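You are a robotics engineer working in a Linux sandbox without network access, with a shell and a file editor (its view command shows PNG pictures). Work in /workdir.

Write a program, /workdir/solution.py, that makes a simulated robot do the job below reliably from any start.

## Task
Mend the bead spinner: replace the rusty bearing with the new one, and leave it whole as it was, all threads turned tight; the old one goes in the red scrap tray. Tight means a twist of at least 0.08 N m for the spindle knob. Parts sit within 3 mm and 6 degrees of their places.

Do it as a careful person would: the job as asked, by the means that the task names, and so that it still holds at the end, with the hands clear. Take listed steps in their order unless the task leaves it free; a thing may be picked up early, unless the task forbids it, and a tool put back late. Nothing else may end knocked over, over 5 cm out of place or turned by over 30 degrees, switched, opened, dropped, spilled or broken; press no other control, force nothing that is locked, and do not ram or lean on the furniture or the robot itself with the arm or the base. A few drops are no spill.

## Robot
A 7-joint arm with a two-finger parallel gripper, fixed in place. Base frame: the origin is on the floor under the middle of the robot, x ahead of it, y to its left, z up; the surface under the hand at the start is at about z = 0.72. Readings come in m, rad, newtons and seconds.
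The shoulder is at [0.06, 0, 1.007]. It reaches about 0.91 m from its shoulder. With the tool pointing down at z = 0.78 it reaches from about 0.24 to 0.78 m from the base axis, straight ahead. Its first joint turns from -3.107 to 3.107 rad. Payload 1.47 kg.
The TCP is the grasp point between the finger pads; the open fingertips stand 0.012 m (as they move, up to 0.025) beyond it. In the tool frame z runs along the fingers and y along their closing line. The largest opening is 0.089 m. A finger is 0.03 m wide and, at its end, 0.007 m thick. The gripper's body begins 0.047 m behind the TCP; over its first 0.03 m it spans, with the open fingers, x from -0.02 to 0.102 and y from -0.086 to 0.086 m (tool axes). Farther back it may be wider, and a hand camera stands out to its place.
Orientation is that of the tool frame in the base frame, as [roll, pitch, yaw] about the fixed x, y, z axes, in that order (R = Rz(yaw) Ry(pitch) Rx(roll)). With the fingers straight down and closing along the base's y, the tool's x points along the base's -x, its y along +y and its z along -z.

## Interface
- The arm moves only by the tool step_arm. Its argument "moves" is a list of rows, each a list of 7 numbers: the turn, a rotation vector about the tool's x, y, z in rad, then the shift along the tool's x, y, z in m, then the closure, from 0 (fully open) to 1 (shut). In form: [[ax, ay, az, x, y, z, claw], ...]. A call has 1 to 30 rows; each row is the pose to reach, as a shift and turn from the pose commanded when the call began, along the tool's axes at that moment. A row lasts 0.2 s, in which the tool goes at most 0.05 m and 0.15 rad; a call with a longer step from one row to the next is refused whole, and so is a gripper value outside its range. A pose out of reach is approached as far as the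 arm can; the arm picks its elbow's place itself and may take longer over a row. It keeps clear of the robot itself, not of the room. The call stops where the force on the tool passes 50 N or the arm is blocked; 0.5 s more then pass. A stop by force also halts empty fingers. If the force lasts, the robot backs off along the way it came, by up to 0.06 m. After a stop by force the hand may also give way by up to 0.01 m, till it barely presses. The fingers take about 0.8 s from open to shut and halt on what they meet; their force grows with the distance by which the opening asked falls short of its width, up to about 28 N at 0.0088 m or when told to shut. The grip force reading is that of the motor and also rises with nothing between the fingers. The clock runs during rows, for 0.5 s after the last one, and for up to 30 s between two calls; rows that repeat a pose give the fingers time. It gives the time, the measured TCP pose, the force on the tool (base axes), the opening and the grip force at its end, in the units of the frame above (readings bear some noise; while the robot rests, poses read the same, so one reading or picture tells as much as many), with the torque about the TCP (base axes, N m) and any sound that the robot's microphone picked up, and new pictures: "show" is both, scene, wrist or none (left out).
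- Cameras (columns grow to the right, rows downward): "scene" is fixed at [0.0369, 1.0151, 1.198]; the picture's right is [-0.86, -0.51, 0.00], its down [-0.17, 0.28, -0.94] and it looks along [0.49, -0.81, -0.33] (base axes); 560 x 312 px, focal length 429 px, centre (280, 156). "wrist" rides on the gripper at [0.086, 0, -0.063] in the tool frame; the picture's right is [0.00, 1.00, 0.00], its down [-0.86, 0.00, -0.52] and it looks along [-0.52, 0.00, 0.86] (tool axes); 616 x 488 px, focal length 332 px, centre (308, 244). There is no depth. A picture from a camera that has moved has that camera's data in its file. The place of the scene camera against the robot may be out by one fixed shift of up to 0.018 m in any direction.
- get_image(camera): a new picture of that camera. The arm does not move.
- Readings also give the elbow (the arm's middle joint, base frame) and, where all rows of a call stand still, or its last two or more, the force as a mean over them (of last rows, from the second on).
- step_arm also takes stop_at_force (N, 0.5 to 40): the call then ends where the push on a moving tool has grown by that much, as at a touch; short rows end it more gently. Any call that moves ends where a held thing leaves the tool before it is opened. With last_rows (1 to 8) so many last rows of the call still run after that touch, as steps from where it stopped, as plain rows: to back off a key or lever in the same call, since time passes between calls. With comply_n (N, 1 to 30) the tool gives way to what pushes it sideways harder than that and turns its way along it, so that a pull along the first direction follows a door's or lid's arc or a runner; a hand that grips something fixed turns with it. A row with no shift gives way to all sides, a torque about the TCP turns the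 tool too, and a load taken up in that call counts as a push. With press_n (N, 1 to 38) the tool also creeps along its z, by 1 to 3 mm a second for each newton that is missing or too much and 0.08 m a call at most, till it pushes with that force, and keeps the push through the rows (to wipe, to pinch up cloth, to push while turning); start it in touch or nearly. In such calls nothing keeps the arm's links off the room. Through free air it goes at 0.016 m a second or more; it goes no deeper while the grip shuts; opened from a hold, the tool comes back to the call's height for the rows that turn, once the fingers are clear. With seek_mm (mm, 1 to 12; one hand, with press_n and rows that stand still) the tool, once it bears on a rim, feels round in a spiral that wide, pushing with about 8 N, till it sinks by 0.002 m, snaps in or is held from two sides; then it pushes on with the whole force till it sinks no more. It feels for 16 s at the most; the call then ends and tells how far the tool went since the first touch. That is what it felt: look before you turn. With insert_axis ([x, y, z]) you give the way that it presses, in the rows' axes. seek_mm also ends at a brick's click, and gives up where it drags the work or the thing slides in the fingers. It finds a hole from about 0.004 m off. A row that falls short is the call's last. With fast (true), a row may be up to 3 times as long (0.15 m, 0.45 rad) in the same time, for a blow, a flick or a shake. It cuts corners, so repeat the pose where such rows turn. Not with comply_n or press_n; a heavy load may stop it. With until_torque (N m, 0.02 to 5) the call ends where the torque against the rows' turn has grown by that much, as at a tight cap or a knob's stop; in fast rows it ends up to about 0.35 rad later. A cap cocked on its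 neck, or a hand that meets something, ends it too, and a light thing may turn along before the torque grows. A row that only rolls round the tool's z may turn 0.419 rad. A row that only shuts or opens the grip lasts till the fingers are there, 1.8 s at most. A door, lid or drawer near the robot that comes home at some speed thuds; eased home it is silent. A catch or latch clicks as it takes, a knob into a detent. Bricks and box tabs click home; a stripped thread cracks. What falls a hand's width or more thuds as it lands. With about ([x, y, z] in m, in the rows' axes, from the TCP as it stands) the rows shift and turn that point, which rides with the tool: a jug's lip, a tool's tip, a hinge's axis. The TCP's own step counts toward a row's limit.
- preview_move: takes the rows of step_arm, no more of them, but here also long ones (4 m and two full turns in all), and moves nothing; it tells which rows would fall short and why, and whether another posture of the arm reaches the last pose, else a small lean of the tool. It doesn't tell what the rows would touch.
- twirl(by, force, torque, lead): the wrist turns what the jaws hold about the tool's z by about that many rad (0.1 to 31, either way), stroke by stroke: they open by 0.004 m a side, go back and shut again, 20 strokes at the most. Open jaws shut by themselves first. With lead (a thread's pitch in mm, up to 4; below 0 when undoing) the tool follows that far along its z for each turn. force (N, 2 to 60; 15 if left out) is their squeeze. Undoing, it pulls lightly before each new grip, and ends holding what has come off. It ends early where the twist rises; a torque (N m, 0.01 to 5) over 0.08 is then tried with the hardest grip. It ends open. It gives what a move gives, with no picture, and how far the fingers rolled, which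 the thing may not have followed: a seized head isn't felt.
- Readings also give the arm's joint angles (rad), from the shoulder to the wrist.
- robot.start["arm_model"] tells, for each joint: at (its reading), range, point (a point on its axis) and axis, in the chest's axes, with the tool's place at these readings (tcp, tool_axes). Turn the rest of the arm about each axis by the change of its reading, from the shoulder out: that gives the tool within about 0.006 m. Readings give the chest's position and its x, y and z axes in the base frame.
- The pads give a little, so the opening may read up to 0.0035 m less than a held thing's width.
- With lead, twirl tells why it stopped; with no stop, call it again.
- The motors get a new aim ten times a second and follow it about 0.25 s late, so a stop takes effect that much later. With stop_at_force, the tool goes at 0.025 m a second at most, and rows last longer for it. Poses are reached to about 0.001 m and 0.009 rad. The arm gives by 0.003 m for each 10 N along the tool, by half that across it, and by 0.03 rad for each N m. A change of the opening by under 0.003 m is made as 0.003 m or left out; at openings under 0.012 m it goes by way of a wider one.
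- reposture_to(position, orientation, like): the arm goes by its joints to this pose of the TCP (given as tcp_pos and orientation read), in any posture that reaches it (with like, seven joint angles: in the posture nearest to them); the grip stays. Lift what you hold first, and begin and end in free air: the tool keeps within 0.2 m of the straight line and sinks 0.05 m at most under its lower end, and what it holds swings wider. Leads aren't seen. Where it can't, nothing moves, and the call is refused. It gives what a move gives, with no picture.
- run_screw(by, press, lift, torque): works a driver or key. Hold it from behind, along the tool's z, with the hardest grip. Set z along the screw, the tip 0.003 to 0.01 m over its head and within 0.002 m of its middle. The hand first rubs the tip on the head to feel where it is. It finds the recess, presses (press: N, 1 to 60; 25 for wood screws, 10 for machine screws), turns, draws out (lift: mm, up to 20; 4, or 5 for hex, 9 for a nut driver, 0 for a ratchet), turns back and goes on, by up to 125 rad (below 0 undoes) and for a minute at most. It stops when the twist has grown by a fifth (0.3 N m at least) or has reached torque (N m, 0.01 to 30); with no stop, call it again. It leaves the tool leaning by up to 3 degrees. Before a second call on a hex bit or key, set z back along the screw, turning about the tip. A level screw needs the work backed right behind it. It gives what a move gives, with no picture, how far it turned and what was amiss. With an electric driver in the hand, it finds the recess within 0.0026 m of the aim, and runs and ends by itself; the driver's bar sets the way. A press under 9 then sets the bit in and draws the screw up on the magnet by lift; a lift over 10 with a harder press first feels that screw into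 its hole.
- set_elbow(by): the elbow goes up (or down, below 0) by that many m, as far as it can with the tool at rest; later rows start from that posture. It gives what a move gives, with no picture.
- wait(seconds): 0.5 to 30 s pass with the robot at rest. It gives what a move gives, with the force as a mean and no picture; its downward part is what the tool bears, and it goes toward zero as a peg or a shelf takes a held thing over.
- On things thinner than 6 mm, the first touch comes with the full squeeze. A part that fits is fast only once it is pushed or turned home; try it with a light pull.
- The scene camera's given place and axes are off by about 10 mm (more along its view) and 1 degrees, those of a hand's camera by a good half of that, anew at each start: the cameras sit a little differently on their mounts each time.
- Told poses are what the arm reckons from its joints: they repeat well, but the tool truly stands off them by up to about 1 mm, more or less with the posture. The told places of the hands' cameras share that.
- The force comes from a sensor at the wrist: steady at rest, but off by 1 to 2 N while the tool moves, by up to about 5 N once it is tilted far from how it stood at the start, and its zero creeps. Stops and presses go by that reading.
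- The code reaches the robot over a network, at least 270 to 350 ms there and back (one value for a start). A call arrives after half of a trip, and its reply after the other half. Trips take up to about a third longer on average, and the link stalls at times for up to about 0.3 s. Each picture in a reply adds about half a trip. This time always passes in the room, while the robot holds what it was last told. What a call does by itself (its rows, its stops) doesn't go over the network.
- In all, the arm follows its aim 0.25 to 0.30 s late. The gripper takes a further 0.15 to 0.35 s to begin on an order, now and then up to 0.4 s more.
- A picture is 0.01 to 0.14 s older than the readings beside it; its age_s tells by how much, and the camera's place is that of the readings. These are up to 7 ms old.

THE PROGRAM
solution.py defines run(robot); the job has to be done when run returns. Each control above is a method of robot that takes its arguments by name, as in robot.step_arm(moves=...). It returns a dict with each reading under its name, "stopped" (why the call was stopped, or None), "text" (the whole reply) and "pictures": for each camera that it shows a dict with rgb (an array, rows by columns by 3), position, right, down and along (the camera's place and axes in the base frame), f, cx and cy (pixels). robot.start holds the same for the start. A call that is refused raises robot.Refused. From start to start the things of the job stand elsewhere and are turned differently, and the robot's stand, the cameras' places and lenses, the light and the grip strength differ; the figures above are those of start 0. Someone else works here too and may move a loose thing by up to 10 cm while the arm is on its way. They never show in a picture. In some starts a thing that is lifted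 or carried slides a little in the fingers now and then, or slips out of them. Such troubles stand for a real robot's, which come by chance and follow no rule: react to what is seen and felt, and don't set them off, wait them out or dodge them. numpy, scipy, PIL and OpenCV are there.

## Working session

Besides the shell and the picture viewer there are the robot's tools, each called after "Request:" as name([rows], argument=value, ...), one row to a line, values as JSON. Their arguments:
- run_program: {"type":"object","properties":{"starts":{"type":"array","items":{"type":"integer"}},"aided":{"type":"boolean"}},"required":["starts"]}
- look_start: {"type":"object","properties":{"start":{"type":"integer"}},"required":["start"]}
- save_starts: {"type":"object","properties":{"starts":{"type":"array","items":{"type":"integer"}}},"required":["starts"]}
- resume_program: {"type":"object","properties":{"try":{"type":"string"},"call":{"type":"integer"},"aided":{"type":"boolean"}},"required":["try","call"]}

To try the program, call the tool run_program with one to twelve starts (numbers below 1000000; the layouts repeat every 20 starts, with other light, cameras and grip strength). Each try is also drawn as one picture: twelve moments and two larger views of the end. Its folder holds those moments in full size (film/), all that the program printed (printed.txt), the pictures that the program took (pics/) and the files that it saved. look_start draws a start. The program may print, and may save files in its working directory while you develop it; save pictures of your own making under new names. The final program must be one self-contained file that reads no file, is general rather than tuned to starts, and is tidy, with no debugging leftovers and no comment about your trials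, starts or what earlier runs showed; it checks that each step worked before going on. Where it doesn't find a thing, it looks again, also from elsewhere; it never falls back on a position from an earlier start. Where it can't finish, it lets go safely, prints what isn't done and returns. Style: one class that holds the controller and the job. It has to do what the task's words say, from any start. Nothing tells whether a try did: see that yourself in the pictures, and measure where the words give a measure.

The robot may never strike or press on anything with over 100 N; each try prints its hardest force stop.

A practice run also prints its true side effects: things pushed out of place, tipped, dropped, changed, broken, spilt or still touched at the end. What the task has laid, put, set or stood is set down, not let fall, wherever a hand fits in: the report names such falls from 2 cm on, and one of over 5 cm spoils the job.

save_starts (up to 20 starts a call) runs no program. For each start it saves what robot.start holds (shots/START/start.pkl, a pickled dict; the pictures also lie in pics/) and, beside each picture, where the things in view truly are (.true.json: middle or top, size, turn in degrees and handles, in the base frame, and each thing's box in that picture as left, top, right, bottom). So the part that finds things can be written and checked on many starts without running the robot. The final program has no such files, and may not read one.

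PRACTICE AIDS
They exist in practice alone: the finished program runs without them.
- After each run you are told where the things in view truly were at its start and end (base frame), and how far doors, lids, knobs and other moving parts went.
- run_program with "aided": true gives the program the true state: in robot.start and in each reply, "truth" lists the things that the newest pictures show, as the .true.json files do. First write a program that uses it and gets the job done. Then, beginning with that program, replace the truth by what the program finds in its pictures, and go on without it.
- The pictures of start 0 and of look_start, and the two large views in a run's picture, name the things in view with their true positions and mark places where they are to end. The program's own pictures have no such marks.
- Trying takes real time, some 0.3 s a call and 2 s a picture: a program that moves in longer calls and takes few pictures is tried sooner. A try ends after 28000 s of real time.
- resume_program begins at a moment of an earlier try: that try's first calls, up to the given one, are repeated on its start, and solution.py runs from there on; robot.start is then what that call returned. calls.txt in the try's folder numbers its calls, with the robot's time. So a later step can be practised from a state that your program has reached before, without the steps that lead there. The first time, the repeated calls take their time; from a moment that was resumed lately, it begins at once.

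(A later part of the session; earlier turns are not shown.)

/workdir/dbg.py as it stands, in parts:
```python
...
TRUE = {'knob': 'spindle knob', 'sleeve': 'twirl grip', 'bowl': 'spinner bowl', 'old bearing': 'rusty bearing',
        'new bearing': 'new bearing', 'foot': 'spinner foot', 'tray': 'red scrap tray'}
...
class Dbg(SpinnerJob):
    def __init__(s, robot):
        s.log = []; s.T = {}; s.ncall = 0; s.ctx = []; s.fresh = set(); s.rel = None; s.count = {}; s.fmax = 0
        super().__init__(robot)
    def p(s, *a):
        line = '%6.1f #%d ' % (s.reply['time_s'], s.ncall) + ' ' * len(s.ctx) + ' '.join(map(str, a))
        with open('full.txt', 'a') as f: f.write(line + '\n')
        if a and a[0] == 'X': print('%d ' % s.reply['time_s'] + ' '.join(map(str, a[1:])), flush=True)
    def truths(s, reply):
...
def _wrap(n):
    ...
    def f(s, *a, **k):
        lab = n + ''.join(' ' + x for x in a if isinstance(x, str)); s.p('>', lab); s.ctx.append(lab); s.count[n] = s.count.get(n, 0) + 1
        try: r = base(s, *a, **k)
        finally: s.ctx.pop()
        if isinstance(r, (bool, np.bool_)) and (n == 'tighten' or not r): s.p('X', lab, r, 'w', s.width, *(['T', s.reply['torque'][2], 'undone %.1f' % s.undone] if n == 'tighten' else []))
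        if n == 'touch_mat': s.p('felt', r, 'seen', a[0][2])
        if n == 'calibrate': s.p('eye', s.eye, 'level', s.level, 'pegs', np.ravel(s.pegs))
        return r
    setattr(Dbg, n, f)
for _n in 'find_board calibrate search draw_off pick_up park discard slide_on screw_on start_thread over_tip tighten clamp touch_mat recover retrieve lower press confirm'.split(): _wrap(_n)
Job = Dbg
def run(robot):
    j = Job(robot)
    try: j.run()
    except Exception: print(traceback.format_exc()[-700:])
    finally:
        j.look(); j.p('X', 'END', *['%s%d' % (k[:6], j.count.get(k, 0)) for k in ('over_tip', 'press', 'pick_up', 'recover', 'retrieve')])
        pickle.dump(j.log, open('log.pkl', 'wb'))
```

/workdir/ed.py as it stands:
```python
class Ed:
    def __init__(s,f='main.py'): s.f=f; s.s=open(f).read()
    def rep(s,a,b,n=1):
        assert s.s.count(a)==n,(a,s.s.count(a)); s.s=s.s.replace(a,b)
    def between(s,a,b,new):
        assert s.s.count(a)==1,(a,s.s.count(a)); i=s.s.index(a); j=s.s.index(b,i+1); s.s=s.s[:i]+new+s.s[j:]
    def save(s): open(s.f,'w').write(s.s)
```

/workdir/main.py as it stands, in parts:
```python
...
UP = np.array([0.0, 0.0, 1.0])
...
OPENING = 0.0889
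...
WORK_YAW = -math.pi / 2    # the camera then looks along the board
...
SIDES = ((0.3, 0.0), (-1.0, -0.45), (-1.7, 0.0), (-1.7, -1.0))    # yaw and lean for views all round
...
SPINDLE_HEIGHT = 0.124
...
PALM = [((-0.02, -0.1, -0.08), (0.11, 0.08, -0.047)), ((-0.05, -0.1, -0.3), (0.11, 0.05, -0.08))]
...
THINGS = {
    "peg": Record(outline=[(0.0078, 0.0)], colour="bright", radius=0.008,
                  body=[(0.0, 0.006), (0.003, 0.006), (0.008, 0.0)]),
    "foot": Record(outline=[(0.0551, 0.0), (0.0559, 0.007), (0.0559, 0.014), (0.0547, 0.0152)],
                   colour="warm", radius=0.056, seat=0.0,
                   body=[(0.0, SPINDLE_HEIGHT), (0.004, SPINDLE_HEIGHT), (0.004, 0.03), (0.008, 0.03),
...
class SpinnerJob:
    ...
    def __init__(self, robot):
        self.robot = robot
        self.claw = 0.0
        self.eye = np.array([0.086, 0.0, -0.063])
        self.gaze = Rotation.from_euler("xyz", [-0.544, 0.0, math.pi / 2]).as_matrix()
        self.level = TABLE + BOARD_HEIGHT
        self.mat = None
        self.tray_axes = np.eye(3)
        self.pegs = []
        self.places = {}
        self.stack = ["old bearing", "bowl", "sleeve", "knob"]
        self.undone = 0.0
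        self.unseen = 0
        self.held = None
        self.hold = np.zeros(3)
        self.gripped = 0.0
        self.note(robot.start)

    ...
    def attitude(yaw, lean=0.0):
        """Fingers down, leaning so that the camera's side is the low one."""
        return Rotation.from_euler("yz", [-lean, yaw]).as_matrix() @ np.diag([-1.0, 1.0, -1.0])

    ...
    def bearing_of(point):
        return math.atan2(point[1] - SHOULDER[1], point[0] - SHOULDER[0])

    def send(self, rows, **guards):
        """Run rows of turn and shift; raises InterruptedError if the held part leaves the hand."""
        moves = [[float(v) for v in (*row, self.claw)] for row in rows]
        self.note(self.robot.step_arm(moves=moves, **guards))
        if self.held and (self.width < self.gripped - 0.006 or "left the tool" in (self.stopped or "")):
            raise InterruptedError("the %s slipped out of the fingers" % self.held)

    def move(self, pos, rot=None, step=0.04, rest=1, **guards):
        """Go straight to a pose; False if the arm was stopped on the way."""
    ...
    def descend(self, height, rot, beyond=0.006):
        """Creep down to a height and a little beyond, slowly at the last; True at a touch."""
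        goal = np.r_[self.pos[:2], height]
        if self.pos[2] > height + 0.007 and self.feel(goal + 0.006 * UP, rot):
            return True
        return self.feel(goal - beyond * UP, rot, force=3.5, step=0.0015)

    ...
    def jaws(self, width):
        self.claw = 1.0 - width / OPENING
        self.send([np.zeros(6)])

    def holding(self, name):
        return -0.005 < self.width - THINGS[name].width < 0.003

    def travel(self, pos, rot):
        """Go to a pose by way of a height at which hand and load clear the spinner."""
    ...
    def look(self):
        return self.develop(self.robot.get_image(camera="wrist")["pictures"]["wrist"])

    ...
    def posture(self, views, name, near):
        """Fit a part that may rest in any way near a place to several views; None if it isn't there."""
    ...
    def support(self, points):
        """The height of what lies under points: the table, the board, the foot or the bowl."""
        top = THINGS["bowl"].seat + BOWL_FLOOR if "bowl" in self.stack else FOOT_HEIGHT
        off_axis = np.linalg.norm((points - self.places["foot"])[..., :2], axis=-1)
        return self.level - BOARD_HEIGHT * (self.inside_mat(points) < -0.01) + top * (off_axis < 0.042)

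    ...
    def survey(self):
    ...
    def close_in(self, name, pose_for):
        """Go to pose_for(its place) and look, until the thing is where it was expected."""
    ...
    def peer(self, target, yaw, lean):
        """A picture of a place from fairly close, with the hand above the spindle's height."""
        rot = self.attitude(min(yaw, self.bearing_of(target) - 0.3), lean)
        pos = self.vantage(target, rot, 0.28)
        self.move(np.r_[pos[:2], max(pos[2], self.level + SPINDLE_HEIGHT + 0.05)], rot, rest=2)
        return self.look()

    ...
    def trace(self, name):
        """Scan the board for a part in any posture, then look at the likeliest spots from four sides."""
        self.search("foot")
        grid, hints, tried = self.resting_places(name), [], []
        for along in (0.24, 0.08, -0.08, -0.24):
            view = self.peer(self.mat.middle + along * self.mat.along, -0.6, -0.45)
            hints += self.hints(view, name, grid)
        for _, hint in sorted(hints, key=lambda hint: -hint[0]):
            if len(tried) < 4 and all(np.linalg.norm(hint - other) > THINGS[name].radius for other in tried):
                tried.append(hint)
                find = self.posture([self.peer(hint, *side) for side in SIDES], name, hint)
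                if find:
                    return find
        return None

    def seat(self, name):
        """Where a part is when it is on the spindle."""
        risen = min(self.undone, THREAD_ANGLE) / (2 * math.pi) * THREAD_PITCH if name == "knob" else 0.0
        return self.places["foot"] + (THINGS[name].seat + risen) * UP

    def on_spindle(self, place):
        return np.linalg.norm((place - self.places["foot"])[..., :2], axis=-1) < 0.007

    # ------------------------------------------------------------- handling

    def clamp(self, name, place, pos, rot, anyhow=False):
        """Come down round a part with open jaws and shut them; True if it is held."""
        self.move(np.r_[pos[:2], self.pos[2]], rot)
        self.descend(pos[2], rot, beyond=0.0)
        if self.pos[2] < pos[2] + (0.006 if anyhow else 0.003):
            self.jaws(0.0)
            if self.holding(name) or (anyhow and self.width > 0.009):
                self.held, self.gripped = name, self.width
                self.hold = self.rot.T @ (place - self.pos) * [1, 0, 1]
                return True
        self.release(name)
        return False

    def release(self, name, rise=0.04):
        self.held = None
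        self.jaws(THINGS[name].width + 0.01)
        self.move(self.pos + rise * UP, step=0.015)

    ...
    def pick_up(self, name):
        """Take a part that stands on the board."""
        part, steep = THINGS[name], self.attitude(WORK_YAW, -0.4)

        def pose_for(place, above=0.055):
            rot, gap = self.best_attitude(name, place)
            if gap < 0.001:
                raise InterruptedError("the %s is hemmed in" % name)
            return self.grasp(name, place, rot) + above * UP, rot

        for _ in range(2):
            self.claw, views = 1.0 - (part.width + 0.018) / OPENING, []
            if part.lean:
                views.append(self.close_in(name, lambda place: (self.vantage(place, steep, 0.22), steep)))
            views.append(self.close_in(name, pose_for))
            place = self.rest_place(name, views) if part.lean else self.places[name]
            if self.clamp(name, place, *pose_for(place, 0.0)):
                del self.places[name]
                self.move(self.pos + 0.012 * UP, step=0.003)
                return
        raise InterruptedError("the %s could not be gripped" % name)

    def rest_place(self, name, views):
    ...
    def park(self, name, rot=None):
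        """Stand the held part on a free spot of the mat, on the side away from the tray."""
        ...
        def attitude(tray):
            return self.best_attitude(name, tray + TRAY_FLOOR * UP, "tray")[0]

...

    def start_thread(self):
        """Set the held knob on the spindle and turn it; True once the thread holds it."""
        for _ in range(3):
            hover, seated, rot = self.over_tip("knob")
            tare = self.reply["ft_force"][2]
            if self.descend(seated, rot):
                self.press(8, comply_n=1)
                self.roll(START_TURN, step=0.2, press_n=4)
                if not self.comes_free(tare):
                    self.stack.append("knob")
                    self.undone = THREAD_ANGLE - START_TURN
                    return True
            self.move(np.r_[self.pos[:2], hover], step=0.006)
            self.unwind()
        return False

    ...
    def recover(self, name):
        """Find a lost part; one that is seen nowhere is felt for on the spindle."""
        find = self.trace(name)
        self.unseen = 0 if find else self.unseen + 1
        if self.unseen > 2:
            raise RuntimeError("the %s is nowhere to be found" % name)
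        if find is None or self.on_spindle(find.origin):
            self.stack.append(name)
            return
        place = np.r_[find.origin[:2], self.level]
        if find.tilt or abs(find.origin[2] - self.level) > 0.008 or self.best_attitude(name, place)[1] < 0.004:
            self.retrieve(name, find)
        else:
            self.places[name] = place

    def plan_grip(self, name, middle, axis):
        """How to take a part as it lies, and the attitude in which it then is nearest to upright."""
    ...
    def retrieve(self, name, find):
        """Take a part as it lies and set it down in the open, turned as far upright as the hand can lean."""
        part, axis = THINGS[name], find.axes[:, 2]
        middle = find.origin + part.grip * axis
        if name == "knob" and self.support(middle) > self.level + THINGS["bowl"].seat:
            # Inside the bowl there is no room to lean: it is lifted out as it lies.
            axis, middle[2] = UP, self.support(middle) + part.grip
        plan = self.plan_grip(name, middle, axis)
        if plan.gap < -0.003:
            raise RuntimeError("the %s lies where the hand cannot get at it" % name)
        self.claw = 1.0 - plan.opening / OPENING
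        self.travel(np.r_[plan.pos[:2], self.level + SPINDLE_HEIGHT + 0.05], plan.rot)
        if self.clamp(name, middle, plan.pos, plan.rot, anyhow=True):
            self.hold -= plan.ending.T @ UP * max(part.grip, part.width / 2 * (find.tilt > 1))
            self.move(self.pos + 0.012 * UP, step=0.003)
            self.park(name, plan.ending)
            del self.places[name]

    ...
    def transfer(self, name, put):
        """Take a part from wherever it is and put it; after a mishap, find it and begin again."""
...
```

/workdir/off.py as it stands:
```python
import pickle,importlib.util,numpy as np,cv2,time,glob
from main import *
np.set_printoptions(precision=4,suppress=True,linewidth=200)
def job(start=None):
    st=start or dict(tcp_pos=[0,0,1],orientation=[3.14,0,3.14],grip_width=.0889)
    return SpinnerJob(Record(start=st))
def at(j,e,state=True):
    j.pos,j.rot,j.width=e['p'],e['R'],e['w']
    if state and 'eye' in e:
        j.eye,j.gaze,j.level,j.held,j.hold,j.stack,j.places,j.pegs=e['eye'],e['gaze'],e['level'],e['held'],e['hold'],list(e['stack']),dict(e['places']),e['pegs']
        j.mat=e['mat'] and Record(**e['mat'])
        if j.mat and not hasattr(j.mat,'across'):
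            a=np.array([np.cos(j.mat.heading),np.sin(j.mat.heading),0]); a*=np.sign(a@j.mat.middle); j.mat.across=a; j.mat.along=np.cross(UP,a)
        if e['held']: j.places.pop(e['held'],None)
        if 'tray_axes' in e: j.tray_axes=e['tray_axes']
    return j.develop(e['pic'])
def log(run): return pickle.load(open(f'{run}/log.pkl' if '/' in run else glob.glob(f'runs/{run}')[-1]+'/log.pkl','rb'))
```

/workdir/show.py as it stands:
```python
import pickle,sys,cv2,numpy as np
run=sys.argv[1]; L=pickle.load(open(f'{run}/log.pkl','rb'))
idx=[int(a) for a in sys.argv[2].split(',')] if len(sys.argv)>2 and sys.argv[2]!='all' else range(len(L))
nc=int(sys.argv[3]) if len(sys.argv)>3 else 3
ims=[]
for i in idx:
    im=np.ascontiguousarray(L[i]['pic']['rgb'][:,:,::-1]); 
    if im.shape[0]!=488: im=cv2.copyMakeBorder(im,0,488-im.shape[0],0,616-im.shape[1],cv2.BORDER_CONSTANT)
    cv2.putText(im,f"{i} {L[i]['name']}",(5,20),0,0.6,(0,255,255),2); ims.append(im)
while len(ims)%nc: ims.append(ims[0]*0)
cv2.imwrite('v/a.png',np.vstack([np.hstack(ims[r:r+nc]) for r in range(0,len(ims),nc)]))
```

View /workdir/v/a.png

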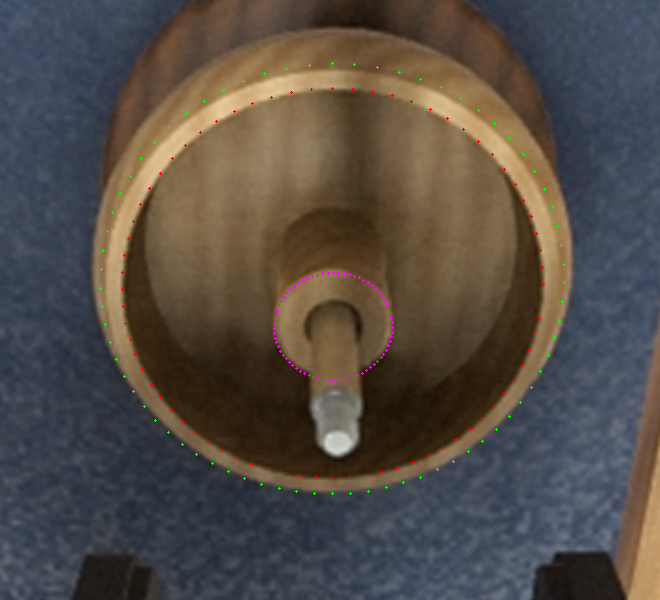

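```bash
cd /workdir && export OMP_NUM_THREADS=1; python3 - <<'E'
from ed import Ed
e=Ed()
e.between('''        for _, hint in sorted(hints, key=lambda hint: -hint[0]):''','''    def seat(self, name):''','''        for vote, hint in sorted(hints, key=lambda hint: -hint[0]):
            now, before = (sum(np.linalg.norm(hint - spot) < THINGS[name].radius for spot in spots)
                           for spots in (tried, self.leads))
            if now or before > 2 or len(tried) > 3:
                continue
            tried.append(hint)
            if name == "knob" and vote > 0.45 and self.in_bowl(hint):
                find = Record(origin=hint)
            else:
                find = self.posture([self.peer(hint, *side) for side in SIDES], name, hint)
            if find:
                self.leads.append(hint)
                return find
        return None

''')
e.rep('''        return np.linalg.norm((place - self.places["foot"])[..., :2], axis=-1) < 0.007

''','''        return np.linalg.norm((place - self.places["foot"])[..., :2], axis=-1) < 0.007

    def in_bowl(self, place):
        return self.support(place) > self.level + THINGS["bowl"].seat and not self.on_spindle(place)

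''')
e.rep('''        self.unseen = 0
        self.held = None
''','''        self.unseen = 0
        self.leads = []
        self.held = None
''')
e.rep('''                self.held, self.gripped = name, self.width
''','''                self.held, self.gripped, self.leads = name, self.width, []
''')
e.rep('''        part, axis = THINGS[name], find.axes[:, 2]
        middle = find.origin + part.grip * axis
        if name == "knob" and self.support(middle) > self.level + THINGS["bowl"].seat:
            # Inside the bowl there is no room to lean: it is lifted out as it lies.
            axis, middle[2] = UP, self.support(middle) + part.grip
        plan = self.plan_grip(name, middle, axis)
''','''        part = THINGS[name]
        middle = find.origin + part.grip * find.axes[:, 2]
        plan = self.plan_grip(name, middle, find.axes[:, 2])
''')
e.rep('''            self.move(self.pos + 0.012 * UP, step=0.003)
            self.park(name, plan.ending)
            del self.places[name]
''','''            self.set_aside(name, plan.ending)

    def fish_out(self, name, place):
        """Take a part out of the bowl: the fingers go down astride the hub, then outwards to shut clear of it."""
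        heading = math.atan2(*(place - self.places["foot"])[1::-1])
        outward = np.array([math.cos(heading), math.sin(heading), 0.0])
        most = self.bearing_of(place) - 0.2
        rot = self.attitude(most - (most - heading) % math.pi)
        depth = SPINDLE_HEIGHT + 0.002 + PALM[0][1][2]
        self.claw = 1.0 - (THINGS[name].width + 0.01) / OPENING
        self.close_in("foot", lambda foot: (foot + 0.015 * outward + (SPINDLE_HEIGHT + 0.05) * UP, rot))
        self.move(np.r_[(self.places["foot"] + 0.015 * outward)[:2], self.pos[2]], rot)
        self.descend(self.level + depth, rot, beyond=0.0)
        if self.pos[2] > self.level + depth + 0.004:
            self.release(name)
            return
        self.jaws(THINGS[name].width + 0.003)
        if self.clamp(name, place, self.places["foot"] + 0.0215 * outward + depth * UP, rot, anyhow=True):
            self.set_aside(name, None)

    def set_aside(self, name, rot):
        """Park a part that was taken anyhow; how it then stands is still to be seen."""
        self.move(self.pos + 0.012 * UP, step=0.003)
        self.park(name, rot)
        del self.places[name]
''')
e.rep('''        place = np.r_[find.origin[:2], self.level]
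        if find.tilt or''','''        place = np.r_[find.origin[:2], self.level]
        if name == "knob" and self.in_bowl(find.origin):
            self.fish_out(name, np.r_[place[:2], self.support(place)])
        elif find.tilt or''')
e.save()
s=open('dbg.py').read()
s=s.replace("retrieve lower press confirm'.split()","retrieve lower press confirm fish_out'.split()")
s=s.replace("'recover', 'retrieve')])","'recover', 'retrieve', 'fish_out')])")
open('dbg.py','w').write(s)
E
cat > x4.py <<'E'

class X(Dbg):
    """Drops the knob into the bowl at several angles and fishes it out again."""
    def run(s):
        s.survey(); s.transfer('knob', s.park)
        rng = np.random.default_rng(int(s.robot.start['pictures']['wrist']['rgb'].sum()))
        for k in range(4):
            a = rng.uniform(0, 6.28); r = rng.uniform(.022, .03); h = rng.uniform(.085, .13)
            def put(name):
                rot = s.attitude(WORK_YAW, rng.uniform(-.3, .3))
                s.travel(s.places['foot'] + [r * np.cos(a), r * np.sin(a), h + .03] - rot @ s.hold, rot)
                s.held = None; s.jaws(.03); s.send([np.zeros(6)] * 3); s.look(); T = s.T['knob']
                s.p('X', 'DROP', ((T[0] - s.places['foot']) * 1000).round(), T[1]); return True
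            s.transfer('knob', put); s.release('knob')
            try: s.transfer('knob', s.park)
            finally: s.look(); s.p('X', 'after', *['%s %s t%s' % (n[:4], ((s.T[n][0] - s.places['foot']) * 1000).round().astype(int), s.T[n][1]) for n in ('knob', 'bowl')])
Job = X
E
cat main.py dbg.py x4.py > solution.py; python3 -c "import solution"
```

```text
(no output)
```

Request:
run_program(starts=[50,52,53,55], aided=true)

```text
start 50: the program ran to its end; ended at 852 s after 390 calls; force stops 0; side effects: none; picture: runs/022_start50/film.png
truly, at the start (base frame, m): new bearing middle [0.305, 0.304, 0.753], turned -90.0 degrees; spinner bowl middle [0.435, 0.164, 0.806], turned -90.0 degrees; twirl grip middle [0.435, 0.164, 0.842], turned -90.0 degrees; spindle knob middle [0.435, 0.164, 0.867], turned -90.0 degrees; red scrap tray top [0.445, 0.364, 0.748], turned 90.0 degrees; spinner foot middle [0.435, 0.164, 0.806], turned -90.0 degrees; bead spinner project board middle [0.385, 0.164, 0.737], turned -90.0 degrees; red scrap tray middle [0.445, 0.364, 0.756], turned -90.0 degrees; bead spinner leaflet middle [0.692, 0.242, 0.853], turned -89.0 degrees
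truly, at the end (base frame, m): new bearing middle [0.305, 0.304, 0.753], turned -90.0 degrees; spinner bowl middle [0.435, 0.164, 0.806], turned -91.0 degrees; twirl grip middle [0.435, 0.164, 0.842], turned -90.0 degrees; spindle knob middle [0.381, -0.075, 0.752], turned -91.0 degrees; red scrap tray top [0.445, 0.364, 0.748], turned 90.0 degrees; spinner foot middle [0.435, 0.164, 0.806], turned -90.0 degrees; bead spinner project board middle [0.385, 0.164, 0.737], turned -90.0 degrees; bracelet box middle [0.325, -0.447, 0.733], turned -89.0 degrees; bead spinner leaflet middle [0.692, 0.242, 0.853], turned -89.0 degrees; red scrap tray middle [0.445, 0.364, 0.756], turned -90.0 degrees
300 DROP [17. 16. 54.] 0
391 pic 29 seen [ -55 -239   11] t0 s0.80 err 3 t0
431 after knob [ -54 -239    8] t0 bowl [-1  0 62] t0
453 DROP [-24. -13.  54.] 0
545 pic 50 seen [ -54 -239   11] t0 s0.83 err 3 t0
572 after knob [ -54 -239    8] t0 bowl [-1  0 62] t0
594 DROP [-28.   2.  54.] 0
683 pic 69 seen [ -54 -239   11] t0 s0.84 err 3 t0
710 after knob [ -55 -239    8] t0 bowl [-1  0 62] t0
732 DROP [ 0. 27. 54.] 0
823 pic 88 seen [ -55 -243   11] t0 s0.86 err 3 t0
850 after knob [ -55 -239    8] t0 bowl [-1  0 62] t0
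850 END over_t0 press0 pick_u8 recove8 retrie0 fish_o4

start 52: the program ran to its end; ended at 890 s after 408 calls; force stops 0; side effects: none; picture: runs/022_start52/film.png
truly, at the start (base frame, m): new bearing middle [0.405, 0.454, 0.753], turned -90.0 degrees; spinner bowl middle [0.535, 0.314, 0.806], turned -90.0 degrees; twirl grip middle [0.535, 0.314, 0.842], turned -90.0 degrees; spindle knob middle [0.535, 0.314, 0.867], turned -90.0 degrees; red scrap tray top [0.545, 0.514, 0.748], turned 90.0 degrees; spinner foot middle [0.535, 0.314, 0.806], turned -90.0 degrees; bead spinner project board middle [0.485, 0.314, 0.737], turned -90.0 degrees
truly, at the end (base frame, m): new bearing middle [0.405, 0.454, 0.753], turned -90.0 degrees; spinner bowl middle [0.535, 0.314, 0.806], turned -91.0 degrees; twirl grip middle [0.535, 0.314, 0.842], turned -88.0 degrees; spindle knob middle [0.48, 0.075, 0.752], turned -141.0 degrees; red scrap tray top [0.545, 0.514, 0.748], turned 90.0 degrees; spinner foot middle [0.535, 0.314, 0.806], turned -90.0 degrees; bead spinner project board middle [0.485, 0.314, 0.737], turned -90.0 degrees; bead spinner leaflet middle [0.781, 0.302, 0.853], turned -91.0 degrees; bracelet box middle [0.425, -0.297, 0.733], turned -89.0 degrees; red scrap tray middle [0.545, 0.514, 0.756], turned -90.0 degrees
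300 DROP [-7. 23. 54.] 0
336 pic 23 nofit off 95 t0
353 pic 27 seen [-7 22 52] t127 s0.63 err 2 t0
424 pic 37 seen [ -54 -243    9] t0 s0.73 err 1 t0
451 after knob [ -56 -241    8] t0 bowl [-1 -2 62] t0
473 DROP [24. -5. 54.] 0
565 pic 56 seen [ -56 -239    9] t0 s0.76 err 1 t0
592 after knob [ -56 -239    8] t0 bowl [-1 -1 62] t0
614 DROP [-21.  16.  54.] 0
650 pic 69 seen [-19  15  53] t90 s0.62 err 2 t0
720 pic 79 seen [ -56 -246    8] t0 s0.78 err 1 t0
747 after knob [ -56 -239    8] t0 bowl [-1 -1 62] t0
769 DROP [25. -3. 54.] 0
861 pic 98 seen [ -55 -237    9] t0 s0.77 err 2 t0
889 after knob [ -55 -240    8] t0 bowl [ 0 -1 62] t0
889 END over_t0 press0 pick_u8 recove8 retrie0 fish_o4

start 53: the program ran to its end; ended at 974 s after 449 calls; force stops 0; side effects: none; picture: runs/022_start53/film.png
truly, at the start (base frame, m): new bearing middle [0.355, 0.404, 0.753], turned -90.0 degrees; spinner bowl middle [0.485, 0.264, 0.806], turned -90.0 degrees; twirl grip middle [0.485, 0.264, 0.842], turned -90.0 degrees; spindle knob middle [0.485, 0.264, 0.867], turned -90.0 degrees; red scrap tray top [0.495, 0.464, 0.748], turned 90.0 degrees; spinner foot middle [0.485, 0.264, 0.806], turned -90.0 degrees; bead spinner project board middle [0.435, 0.264, 0.737], turned -90.0 degrees; bead spinner leaflet middle [0.743, 0.277, 0.853], turned -90.0 degrees; red scrap tray middle [0.495, 0.464, 0.756], turned -90.0 degrees
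truly, at the end (base frame, m): new bearing middle [0.355, 0.404, 0.753], turned -90.0 degrees; spinner bowl middle [0.485, 0.264, 0.806], turned -86.0 degrees; twirl grip middle [0.485, 0.264, 0.842], turned -84.0 degrees; spindle knob middle [0.43, 0.023, 0.752], turned 102.0 degrees; red scrap tray top [0.495, 0.464, 0.748], turned 90.0 degrees; spinner foot middle [0.485, 0.264, 0.806], turned -90.0 degrees; bead spinner project board middle [0.435, 0.264, 0.737], turned -90.0 degrees; bracelet box middle [0.375, -0.347, 0.733], turned -89.0 degrees; bead spinner leaflet middle [0.743, 0.277, 0.853], turned -90.0 degrees
296 DROP [ 22. -10.  54.] 0
386 pic 29 seen [ -55 -242    9] t0 s0.83 err 1 t0
414 after knob [ -55 -241    8] t0 bowl [ 0  0 62] t0
436 DROP [27. -3. 54.] 0
527 pic 48 seen [ -55 -241    9] t0 s0.77 err 1 t0
553 after knob [ -55 -240    8] t0 bowl [ 0  1 62] t0
576 DROP [-10. -23.  54.] 0
667 pic 67 seen [ -55 -239    9] t0 s0.73 err 0 t0
694 after knob [ -54 -240    8] t0 bowl [ 0  1 62] t0
716 DROP [24.  1. 54.] 0
765 the knob slipped out of the fingers
799 pic 86 seen [ -58 -194   10] t180 s0.84 err 2 t180
875 pic 95 seen [ -56 -237   12] t90 s0.98 err 1 t90
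946 pic 104 seen [ -55 -244    9] t0 s0.72 err 1 t0
973 after knob [ -54 -240    8] t0 bowl [ 1  1 62] t0
973 END over_t0 press0 pick_u8 recove10 retrie2 fish_o4

start 55: the program ran to its end; ended at 938 s after 413 calls; force stops 0; side effects: none; picture: runs/022_start55/film.png
truly, at the start (base frame, m): new bearing middle [0.355, 0.404, 0.753], turned -90.0 degrees; spinner bowl middle [0.485, 0.264, 0.806], turned -90.0 degrees; twirl grip middle [0.485, 0.264, 0.842], turned -90.0 degrees; spindle knob middle [0.485, 0.264, 0.867], turned -90.0 degrees; red scrap tray top [0.495, 0.464, 0.748], turned 90.0 degrees; spinner foot middle [0.485, 0.264, 0.806], turned -90.0 degrees; bead spinner project board middle [0.435, 0.264, 0.737], turned -90.0 degrees
truly, at the end (base frame, m): new bearing middle [0.355, 0.404, 0.753], turned -90.0 degrees; spinner bowl middle [0.484, 0.264, 0.806], turned -89.0 degrees; twirl grip middle [0.485, 0.264, 0.842], turned -89.0 degrees; spindle knob middle [0.43, 0.024, 0.752], turned 147.0 degrees; red scrap tray top [0.495, 0.464, 0.748], turned 90.0 degrees; spinner foot middle [0.485, 0.264, 0.806], turned -90.0 degrees; bead spinner project board middle [0.435, 0.264, 0.737], turned -90.0 degrees; bracelet box middle [0.375, -0.347, 0.733], turned -89.0 degrees; bead spinner leaflet middle [0.733, 0.273, 0.853], turned -84.0 degrees; red scrap tray middle [0.495, 0.464, 0.756], turned -90.0 degrees
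310 DROP [-17. -20.  54.] 0
406 pic 29 seen [ -53 -239   10] t0 s0.68 err 2 t0
434 after knob [ -55 -240    8] t0 bowl [-1  1 62] t0
458 DROP [ 22. -14.  54.] 0
496 pic 42 nofit off 60 t0
514 pic 46 seen [ 22 -15  52] t127 s0.63 err 2 t0
587 pic 56 seen [ -55 -246    9] t0 s0.77 err 1 t0
616 after knob [ -55 -240    8] t0 bowl [ 0  1 62] t0
639 DROP [-25.  -8.  54.] 0
735 pic 75 seen [ -55 -241    8] t0 s0.82 err 1 t0
763 after knob [ -54 -239    8] t0 bowl [-1  0 62] t0
787 DROP [10. 21. 54.] 0
883 pic 94 seen [ -54 -241    8] t0 s0.77 err 1 t0
902 clamp knob False w 0.0319
936 after knob [ -55 -240    8] t0 bowl [-1  0 62] t0
936 END over_t0 press0 pick_u8 recove8 retrie0 fish_o4
```

```bash
cd /workdir && export OMP_NUM_THREADS=1; python3 - <<'E'
from ed import Ed
e=Ed()
e.rep('''    def clamp(self, name, place, pos, rot, anyhow=False):
        """Come down round a part with open jaws and shut them; True if it is held."""
''','''    def clamp(self, name, place, pos, rot, least=None):
        """Come down round a part and shut the jaws; True if they hold its usual width, or the least one given."""
''')
e.rep('''(0.006 if anyhow else 0.003)''','''(0.006 if least else 0.003)''')
e.rep('''            if self.holding(name) or (anyhow and self.width > 0.009):
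''','''            if self.width > least if least else self.holding(name):
''')
e.rep('''plan.pos, plan.rot, anyhow=True)''','''plan.pos, plan.rot, least=0.009)''')
e.rep('''depth * UP, rot, anyhow=True)''','''depth * UP, rot, least=0.02)''')
e.save()
s=open('dbg.py').read()
s=s.replace("if a and a[0] == 'X': print(","if a and a[0] == 'X' and (s.printed < 16 or a[1] == 'END'): s.printed += 1; print(")
s=s.replace("s.fmax = 0","s.printed = 0")
s=s.replace("(n == 'tighten' or not r)","not r")
s=s.replace("for k in ('over_tip', 'press', 'pick_up', 'recover', 'retrieve', 'fish_out')])","for k in ('press', 'recover')])")
open('dbg.py','w').write(s)
E
cp main.py main_023.py; cat main.py dbg.py > solution.py; python3 -c "import solution"
```

```text
(no output)
```

Request:
run_program(starts=[56,57,58,59,60,61,62,63,64,65,66,67], aided=true)

```text
start 56: the program ran to its end; ended at 744 s after 236 calls; force stops 0; side effects: none; picture: runs/023_start56/film.png
truly, at the start (base frame, m): new bearing middle [0.355, 0.404, 0.753], turned -90.0 degrees; spinner bowl middle [0.485, 0.264, 0.806], turned -90.0 degrees; twirl grip middle [0.485, 0.264, 0.842], turned -90.0 degrees; spindle knob middle [0.485, 0.264, 0.867], turned -90.0 degrees; red scrap tray top [0.495, 0.464, 0.748], turned 90.0 degrees; spinner foot middle [0.485, 0.264, 0.806], turned -90.0 degrees; bead spinner project board middle [0.435, 0.264, 0.737], turned -90.0 degrees
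truly, at the end (base frame, m): spinner bowl middle [0.483, 0.262, 0.806], turned -84.0 degrees; twirl grip middle [0.483, 0.263, 0.842], turned -73.0 degrees; spindle knob middle [0.483, 0.262, 0.867], turned -65.0 degrees; rusty bearing middle [0.497, 0.463, 0.753], turned -86.0 degrees; red scrap tray top [0.495, 0.464, 0.748], turned 90.0 degrees; spinner foot middle [0.483, 0.262, 0.806], turned -87.0 degrees; bead spinner project board middle [0.435, 0.264, 0.737], turned -90.0 degrees; red scrap tray middle [0.495, 0.464, 0.756], turned -90.0 degrees; bead spinner leaflet middle [0.752, 0.237, 0.853], turned -88.0 degrees
The spinner is mended.
743 END press3 recove0

start 57: the program ran to its end; ended at 748 s after 255 calls; force stops 0; side effects: none; picture: runs/023_start57/film.png
truly, at the start (base frame, m): new bearing middle [0.355, 0.404, 0.753], turned -90.0 degrees; spinner bowl middle [0.485, 0.264, 0.806], turned -90.0 degrees; twirl grip middle [0.485, 0.264, 0.842], turned -90.0 degrees; spindle knob middle [0.485, 0.264, 0.867], turned -90.0 degrees; red scrap tray top [0.495, 0.464, 0.748], turned 90.0 degrees
truly, at the end (base frame, m): spinner bowl middle [0.485, 0.264, 0.806], turned -85.0 degrees; twirl grip middle [0.485, 0.264, 0.842], turned -104.0 degrees; spindle knob middle [0.485, 0.264, 0.867], turned -74.0 degrees; rusty bearing middle [0.494, 0.465, 0.753], turned -53.0 degrees; red scrap tray top [0.495, 0.464, 0.748], turned 90.0 degrees; spinner foot middle [0.485, 0.264, 0.806], turned -90.0 degrees; bead spinner project board middle [0.435, 0.264, 0.737], turned -90.0 degrees; bead spinner leaflet middle [0.721, 0.252, 0.853], turned -93.0 degrees; red scrap tray middle [0.495, 0.464, 0.756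], turned -90.0 degrees
24 calibrate False w 0.0888
The spinner is mended.
747 END press2 recove0

start 58: the program ran to its end; ended at 742 s after 242 calls; force stops 0; side effects: none; picture: runs/023_start58/film.png
truly, at the start (base frame, m): new bearing middle [0.355, 0.454, 0.753], turned -90.0 degrees; spinner bowl middle [0.485, 0.314, 0.806], turned -90.0 degrees; twirl grip middle [0.485, 0.314, 0.842], turned -90.0 degrees; spindle knob middle [0.485, 0.314, 0.867], turned -90.0 degrees; red scrap tray top [0.495, 0.514, 0.748], turned 90.0 degrees; bracelet box middle [0.375, -0.297, 0.733], turned -89.0 degrees
truly, at the end (base frame, m): spinner bowl middle [0.484, 0.312, 0.806], turned -92.0 degrees; twirl grip middle [0.484, 0.312, 0.842], turned -95.0 degrees; spindle knob middle [0.484, 0.312, 0.867], turned 136.0 degrees; rusty bearing middle [0.496, 0.513, 0.753], turned -77.0 degrees; red scrap tray top [0.495, 0.514, 0.748], turned 90.0 degrees; spinner foot middle [0.484, 0.312, 0.806], turned -91.0 degrees; bead spinner project board middle [0.435, 0.314, 0.737], turned -90.0 degrees; red scrap tray middle [0.495, 0.514, 0.756], turned -90.0 degrees; bead spinner leaflet middle [0.772, 0.364, 0.853], turned -94.0 degrees
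The spinner is mended.
740 END press2 recove0

start 59: the program ran to its end; ended at 728 s after 233 calls; force stops 0; side effects: none; picture: runs/023_start59/film.png
truly, at the start (base frame, m): new bearing middle [0.355, 0.404, 0.753], turned -90.0 degrees; spinner bowl middle [0.485, 0.264, 0.806], turned -90.0 degrees; twirl grip middle [0.485, 0.264, 0.842], turned -90.0 degrees; spindle knob middle [0.485, 0.264, 0.867], turned -90.0 degrees; red scrap tray top [0.495, 0.464, 0.748], turned 90.0 degrees; spinner foot middle [0.485, 0.264, 0.806], turned -90.0 degrees; bead spinner project board middle [0.435, 0.264, 0.737], turned -90.0 degrees
truly, at the end (base frame, m): spinner bowl middle [0.485, 0.264, 0.806], turned -90.0 degrees; twirl grip middle [0.485, 0.264, 0.842], turned -90.0 degrees; spindle knob middle [0.485, 0.264, 0.867], turned -70.0 degrees; rusty bearing middle [0.496, 0.465, 0.753], turned -86.0 degrees; red scrap tray top [0.495, 0.464, 0.748], turned 90.0 degrees; spinner foot middle [0.485, 0.264, 0.806], turned -90.0 degrees; bead spinner project board middle [0.435, 0.264, 0.737], turned -90.0 degrees; red scrap tray middle [0.495, 0.464, 0.756], turned -90.0 degrees; bead spinner leaflet middle [0.761, 0.394, 0.853], turned -108.0 degrees
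The spinner is mended.
727 END press2 recove0

start 60: the program ran to its end; ended at 739 s after 238 calls; force stops 0; side effects: none; picture: runs/023_start60/film.png
truly, at the start (base frame, m): new bearing middle [0.355, 0.404, 0.753], turned -90.0 degrees; spinner bowl middle [0.485, 0.264, 0.806], turned -90.0 degrees; twirl grip middle [0.485, 0.264, 0.842], turned -90.0 degrees; spindle knob middle [0.485, 0.264, 0.867], turned -90.0 degrees; red scrap tray top [0.495, 0.464, 0.748], turned 90.0 degrees; spinner foot middle [0.485, 0.264, 0.806], turned -90.0 degrees; bead spinner project board middle [0.435, 0.264, 0.737], turned -90.0 degrees; red scrap tray middle [0.495, 0.464, 0.756], turned -90.0 degrees; bead spinner leaflet middle [0.778, 0.334, 0.853], turned -105.0 degrees
truly, at the end (base frame, m): spinner bowl middle [0.485, 0.264, 0.806], turned -91.0 degrees; twirl grip middle [0.485, 0.263, 0.842], turned -91.0 degrees; spindle knob middle [0.485, 0.264, 0.867], turned -70.0 degrees; rusty bearing middle [0.496, 0.465, 0.753], turned -75.0 degrees; red scrap tray top [0.495, 0.464, 0.748], turned 90.0 degrees; spinner foot middle [0.485, 0.264, 0.806], turned -90.0 degrees; bead spinner project board middle [0.435, 0.264, 0.737], turned -90.0 degrees; red scrap tray middle [0.495, 0.464, 0.756], turned -90.0 degrees; bead spinner leaflet middle [0.778, 0.334, 0.853], turned -105.0 degrees
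The spinner is mended.
738 END press2 recove0

start 61: the program ran to its end; ended at 741 s after 244 calls; force stops 0; side effects: none; picture: runs/023_start61/film.png
truly, at the start (base frame, m): new bearing middle [0.305, 0.304, 0.753], turned -90.0 degrees; spinner bowl middle [0.435, 0.164, 0.806], turned -90.0 degrees; twirl grip middle [0.435, 0.164, 0.842], turned -90.0 degrees; spindle knob middle [0.435, 0.164, 0.867], turned -90.0 degrees; red scrap tray top [0.445, 0.364, 0.748], turned 90.0 degrees; red scrap tray middle [0.445, 0.364, 0.756], turned -90.0 degrees; spinner foot middle [0.435, 0.164, 0.806], turned -90.0 degrees; bead spinner project board middle [0.385, 0.164, 0.737], turned -90.0 degrees
truly, at the end (base frame, m): spinner bowl middle [0.434, 0.163, 0.806], turned -91.0 degrees; twirl grip middle [0.434, 0.163, 0.842], turned -105.0 degrees; spindle knob middle [0.435, 0.164, 0.867], turned -101.0 degrees; rusty bearing middle [0.445, 0.363, 0.753], turned -58.0 degrees; red scrap tray top [0.445, 0.364, 0.748], turned 90.0 degrees; spinner foot middle [0.435, 0.164, 0.806], turned -90.0 degrees; bead spinner project board middle [0.385, 0.164, 0.737], turned -90.0 degrees; red scrap tray middle [0.445, 0.364, 0.756], turned -90.0 degrees; bead spinner leaflet middle [0.707, 0.212, 0.853], turned -89.0 degrees
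521 clamp knob False w 0.032
The spinner is mended.
740 END press1 recove0

start 62: the program ran to its end; ended at 757 s after 245 calls; force stops 0; side effects: none; picture: runs/023_start62/film.png
truly, at the start (base frame, m): new bearing middle [0.355, 0.454, 0.753], turned -90.0 degrees; spinner bowl middle [0.485, 0.314, 0.806], turned -90.0 degrees; twirl grip middle [0.485, 0.314, 0.842], turned -90.0 degrees; spindle knob middle [0.485, 0.314, 0.867], turned -90.0 degrees; red scrap tray top [0.495, 0.514, 0.748], turned 90.0 degrees; spinner foot middle [0.485, 0.314, 0.806], turned -90.0 degrees; bead spinner project board middle [0.435, 0.314, 0.737], turned -90.0 degrees; red scrap tray middle [0.495, 0.514, 0.756], turned -90.0 degrees; bead spinner leaflet middle [0.757, 0.359, 0.853], turned -102.0 degrees
truly, at the end (base frame, m): spinner bowl middle [0.485, 0.314, 0.806], turned -91.0 degrees; twirl grip middle [0.485, 0.314, 0.842], turned -90.0 degrees; spindle knob middle [0.485, 0.314, 0.867], turned -52.0 degrees; rusty bearing middle [0.497, 0.514, 0.753], turned -77.0 degrees; red scrap tray top [0.495, 0.514, 0.748], turned 90.0 degrees; spinner foot middle [0.485, 0.314, 0.806], turned -90.0 degrees; bead spinner project board middle [0.435, 0.314, 0.737], turned -90.0 degrees; red scrap tray middle [0.495, 0.514, 0.756], turned -90.0 degrees; bead spinner leaflet middle [0.757, 0.359, 0.853], turned -102.0 degrees
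The spinner is mended.
756 END press3 recove0

start 63: the program ran to its end; ended at 803 s after 274 calls; force stops 0; side effects: none; picture: runs/023_start63/film.png
truly, at the start (base frame, m): new bearing middle [0.405, 0.354, 0.753], turned -90.0 degrees; spinner bowl middle [0.535, 0.214, 0.806], turned -90.0 degrees; twirl grip middle [0.535, 0.214, 0.842], turned -90.0 degrees; spindle knob middle [0.535, 0.214, 0.867], turned -90.0 degrees; red scrap tray top [0.545, 0.414, 0.748], turned 90.0 degrees; spinner foot middle [0.535, 0.214, 0.806], turned -90.0 degrees; bead spinner project board middle [0.485, 0.214, 0.737], turned -90.0 degrees
truly, at the end (base frame, m): spinner bowl middle [0.535, 0.214, 0.806], turned -83.0 degrees; twirl grip middle [0.535, 0.214, 0.842], turned -80.0 degrees; spindle knob middle [0.535, 0.214, 0.867], turned -80.0 degrees; rusty bearing middle [0.546, 0.415, 0.753], turned -61.0 degrees; red scrap tray top [0.545, 0.414, 0.748], turned 90.0 degrees; spinner foot middle [0.535, 0.214, 0.806], turned -90.0 degrees; bead spinner project board middle [0.485, 0.214, 0.737], turned -90.0 degrees; red scrap tray middle [0.545, 0.414, 0.756], turned -90.0 degrees; bead spinner leaflet middle [0.808, 0.225, 0.853], turned -99.0 degrees
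424 the new bearing slipped out of the fingers
461 pic 28 seen [-130  140    9] t0 s1.00 err 1 t0
The spinner is mended.
802 END press3 recove1

start 64: the program ran to its end; ended at 839 s after 300 calls; force stops 0; side effects: none; picture: runs/023_start64/film.png
truly, at the start (base frame, m): new bearing middle [0.355, 0.354, 0.753], turned -90.0 degrees; spinner bowl middle [0.485, 0.214, 0.806], turned -90.0 degrees; twirl grip middle [0.485, 0.214, 0.842], turned -90.0 degrees; spindle knob middle [0.485, 0.214, 0.867], turned -90.0 degrees; red scrap tray top [0.495, 0.414, 0.748], turned 90.0 degrees; spinner foot middle [0.485, 0.214, 0.806], turned -90.0 degrees; bead spinner project board middle [0.435, 0.214, 0.737], turned -90.0 degrees; red scrap tray middle [0.495, 0.414, 0.756], turned -90.0 degrees
truly, at the end (base frame, m): spinner bowl middle [0.485, 0.214, 0.806], turned -90.0 degrees; twirl grip middle [0.486, 0.214, 0.842], turned -90.0 degrees; spindle knob middle [0.485, 0.213, 0.867], turned -104.0 degrees; rusty bearing middle [0.496, 0.414, 0.753], turned -60.0 degrees; red scrap tray top [0.495, 0.414, 0.748], turned 90.0 degrees; spinner foot middle [0.485, 0.213, 0.806], turned -90.0 degrees; bead spinner project board middle [0.435, 0.214, 0.737], turned -90.0 degrees; red scrap tray middle [0.495, 0.414, 0.756], turned -90.0 degrees; bead spinner leaflet middle [0.726, 0.315, 0.853], turned -87.0 degrees
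417 the new bearing slipped out of the fingers
453 pic 28 seen [-163  120    5] t0 s1.00 err 1 t180
517 the bowl slipped out of the fingers
551 pic 42 seen [ -23 -144   20] t0 s0.92 err 1 t0
The spinner is mended.
838 END press3 recove2

start 65: the program ran to its end; ended at 742 s after 240 calls; force stops 0; side effects: none; picture: runs/023_start65/film.png
truly, at the start (base frame, m): new bearing middle [0.355, 0.354, 0.753], turned -90.0 degrees; spinner bowl middle [0.485, 0.214, 0.806], turned -90.0 degrees; twirl grip middle [0.485, 0.214, 0.842], turned -90.0 degrees; spindle knob middle [0.485, 0.214, 0.867], turned -90.0 degrees; red scrap tray top [0.495, 0.414, 0.748], turned 90.0 degrees; spinner foot middle [0.485, 0.214, 0.806], turned -90.0 degrees; bead spinner project board middle [0.435, 0.214, 0.737], turned -90.0 degrees; bead spinner leaflet middle [0.74, 0.184, 0.853], turned -99.0 degrees
truly, at the end (base frame, m): spinner bowl middle [0.485, 0.214, 0.806], turned -91.0 degrees; twirl grip middle [0.485, 0.214, 0.842], turned -90.0 degrees; spindle knob middle [0.485, 0.214, 0.867], turned -92.0 degrees; rusty bearing middle [0.497, 0.414, 0.753], turned -59.0 degrees; red scrap tray top [0.495, 0.414, 0.748], turned 90.0 degrees; spinner foot middle [0.485, 0.214, 0.806], turned -90.0 degrees; bead spinner project board middle [0.435, 0.214, 0.737], turned -90.0 degrees; bead spinner leaflet middle [0.74, 0.184, 0.853], turned -99.0 degrees; red scrap tray middle [0.495, 0.414, 0.756], turned -90.0 degrees
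The spinner is mended.
741 END press3 recove0

start 66: the program ran to its end; ended at 743 s after 239 calls; force stops 0; side effects: none; picture: runs/023_start66/film.png
truly, at the start (base frame, m): new bearing middle [0.355, 0.404, 0.753], turned -90.0 degrees; spinner bowl middle [0.485, 0.264, 0.806], turned -90.0 degrees; twirl grip middle [0.485, 0.264, 0.842], turned -90.0 degrees; spindle knob middle [0.485, 0.264, 0.867], turned -90.0 degrees; red scrap tray top [0.495, 0.464, 0.748], turned 90.0 degrees; bead spinner project board middle [0.435, 0.264, 0.737], turned -90.0 degrees; spinner foot middle [0.485, 0.264, 0.806], turned -90.0 degrees; red scrap tray middle [0.495, 0.464, 0.756], turned -90.0 degrees
truly, at the end (base frame, m): spinner bowl middle [0.485, 0.264, 0.806], turned -91.0 degrees; twirl grip middle [0.484, 0.264, 0.842], turned -90.0 degrees; spindle knob middle [0.484, 0.264, 0.867], turned -73.0 degrees; rusty bearing middle [0.498, 0.464, 0.753], turned -86.0 degrees; red scrap tray top [0.495, 0.464, 0.748], turned 90.0 degrees; spinner foot middle [0.484, 0.264, 0.806], turned -90.0 degrees; bead spinner project board middle [0.435, 0.264, 0.737], turned -90.0 degrees; bead spinner leaflet middle [0.737, 0.306, 0.853], turned -97.0 degrees; red scrap tray middle [0.495, 0.464, 0.756], turned -90.0 degrees
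The spinner is mended.
742 END press2 recove0

start 67: the program ran to its end; ended at 742 s after 241 calls; force stops 0; side effects: none; picture: runs/023_start67/film.png
truly, at the start (base frame, m): new bearing middle [0.355, 0.454, 0.753], turned -90.0 degrees; spinner bowl middle [0.485, 0.314, 0.806], turned -90.0 degrees; twirl grip middle [0.485, 0.314, 0.842], turned -90.0 degrees; spindle knob middle [0.485, 0.314, 0.867], turned -90.0 degrees; red scrap tray top [0.495, 0.514, 0.748], turned 90.0 degrees
truly, at the end (base frame, m): spinner bowl middle [0.485, 0.314, 0.806], turned -90.0 degrees; twirl grip middle [0.484, 0.314, 0.842], turned -91.0 degrees; spindle knob middle [0.485, 0.314, 0.867], turned -61.0 degrees; rusty bearing middle [0.495, 0.515, 0.753], turned -64.0 degrees; red scrap tray top [0.495, 0.514, 0.748], turned 90.0 degrees; spinner foot middle [0.485, 0.314, 0.806], turned -90.0 degrees; bead spinner project board middle [0.435, 0.314, 0.737], turned -90.0 degrees; red scrap tray middle [0.495, 0.514, 0.756], turned -90.0 degrees; bead spinner leaflet middle [0.773, 0.415, 0.853], turned -96.0 degrees
The spinner is mended.
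740 END press2 recove0
```

```bash
cd /workdir && export OMP_NUM_THREADS=1; cat > audit.py <<'E'
from off import *
import sys,re
for r in sorted(glob.glob('runs/%s_*'%sys.argv[1])):
    L=log(r); T=L[-1]['T']; F=open(r+'/full.txt').read()
    f0=[e['T']['foot'][0] for e in L if 'foot' in e['T']][0]
    nb=[e['T']['new bearing'] for e in L if 'slide_on bowl' in e['name']]
    ke=[e['T']['knob'][2]-e['T']['foot'][2] for e in L if 'start_thread' in e['name']]
    Fs=[np.linalg.norm(eval(m)) for m in re.findall(r' F (\[.*?\])',F)]
    moved=[re.sub(' +',' ',l)[:95] for l in F.split('\n') if '!! TRUE' in l or 'SOUND' in l]
    print(r[-3:],'foot %.0f'%(1000*np.linalg.norm(T['foot'][0]-f0)),'nb',nb and ((nb[-1][0]-T['foot'][0])*1000).round(),'knob short',ke and (T['knob'][2]-T['foot'][2]-ke[-1]+180)%360-180,'F%.0f'%max(Fs),'seek',F.count("seek_mm"),'conf',re.findall(r'confirm \D+ s(\d\.\d\d)',F), *(['\n     '+m for m in moved] if len(sys.argv)>2 else []))
E
python3 audit.py 023; head -5 runs/023_start57/full.txt | cut -c1-150; python3 show.py runs/023_start57 0,1,2,7 2; python3 -c "
import cv2; cv2.imwrite('v/a.png',cv2.resize(cv2.imread('v/a.png'),None,fx=.7,fy=.7))"
```

```text
t56 foot 3 nb [  2.   3. -27.] knob short -1.0 F3 seek 1 conf ['0.97', '0.85', '0.93']
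t57 foot 0 nb [  0.   0. -27.] knob short -1.0 F1 seek 0 conf ['0.98', '0.86', '0.96']
t58 foot 2 nb [  1.   2. -27.] knob short 4.0 F3 seek 0 conf ['0.98', '0.84', '0.96']
t59 foot 0 nb [  0.   0. -27.] knob short -2.0 F2 seek 0 conf ['0.97', '0.83', '0.91']
t60 foot 0 nb [  0.   0. -27.] knob short -2.0 F1 seek 0 conf ['0.97', '0.86', '0.92']
t61 foot 0 nb [  0.   0. -27.] knob short -1.0 F1 seek 0 conf ['1.00', '0.85', '0.88']
t62 foot 0 nb [ -1.   1. -27.] knob short -1.0 F2 seek 1 conf ['0.98', '0.81', '0.90']
t63 foot 0 nb [  0.   0. -27.] knob short -1.0 F2 seek 0 conf ['1.00', '0.84', '0.92']
t64 foot 1 nb [  1.   1. -27.] knob short -2.0 F2 seek 0 conf ['0.95', '0.85', '0.96']
t65 foot 0 nb [  0.   0. -27.] knob short -1.0 F2 seek 0 conf ['1.00', '0.80', '0.98']
t66 foot 1 nb [  1.   0. -27.] knob short -1.0 F2 seek 0 conf ['0.95', '0.85', '0.96']
t67 foot 0 nb [  0.   1. -27.] knob short -1.0 F2 seek 0 conf ['1.00', '0.83', '0.96']
   0.0 #1 > find_board
   3.8 #4 > calibrate
  24.1 #16 X calibrate False w 0.0888
  24.1 #16 eye [ 0.0833  0.0003 -0.0643] level 0.744 pegs [0.3548 0.1232 0.7491 0.3543 0.0435 0.7501]
  24.1 #16 > find_board
```

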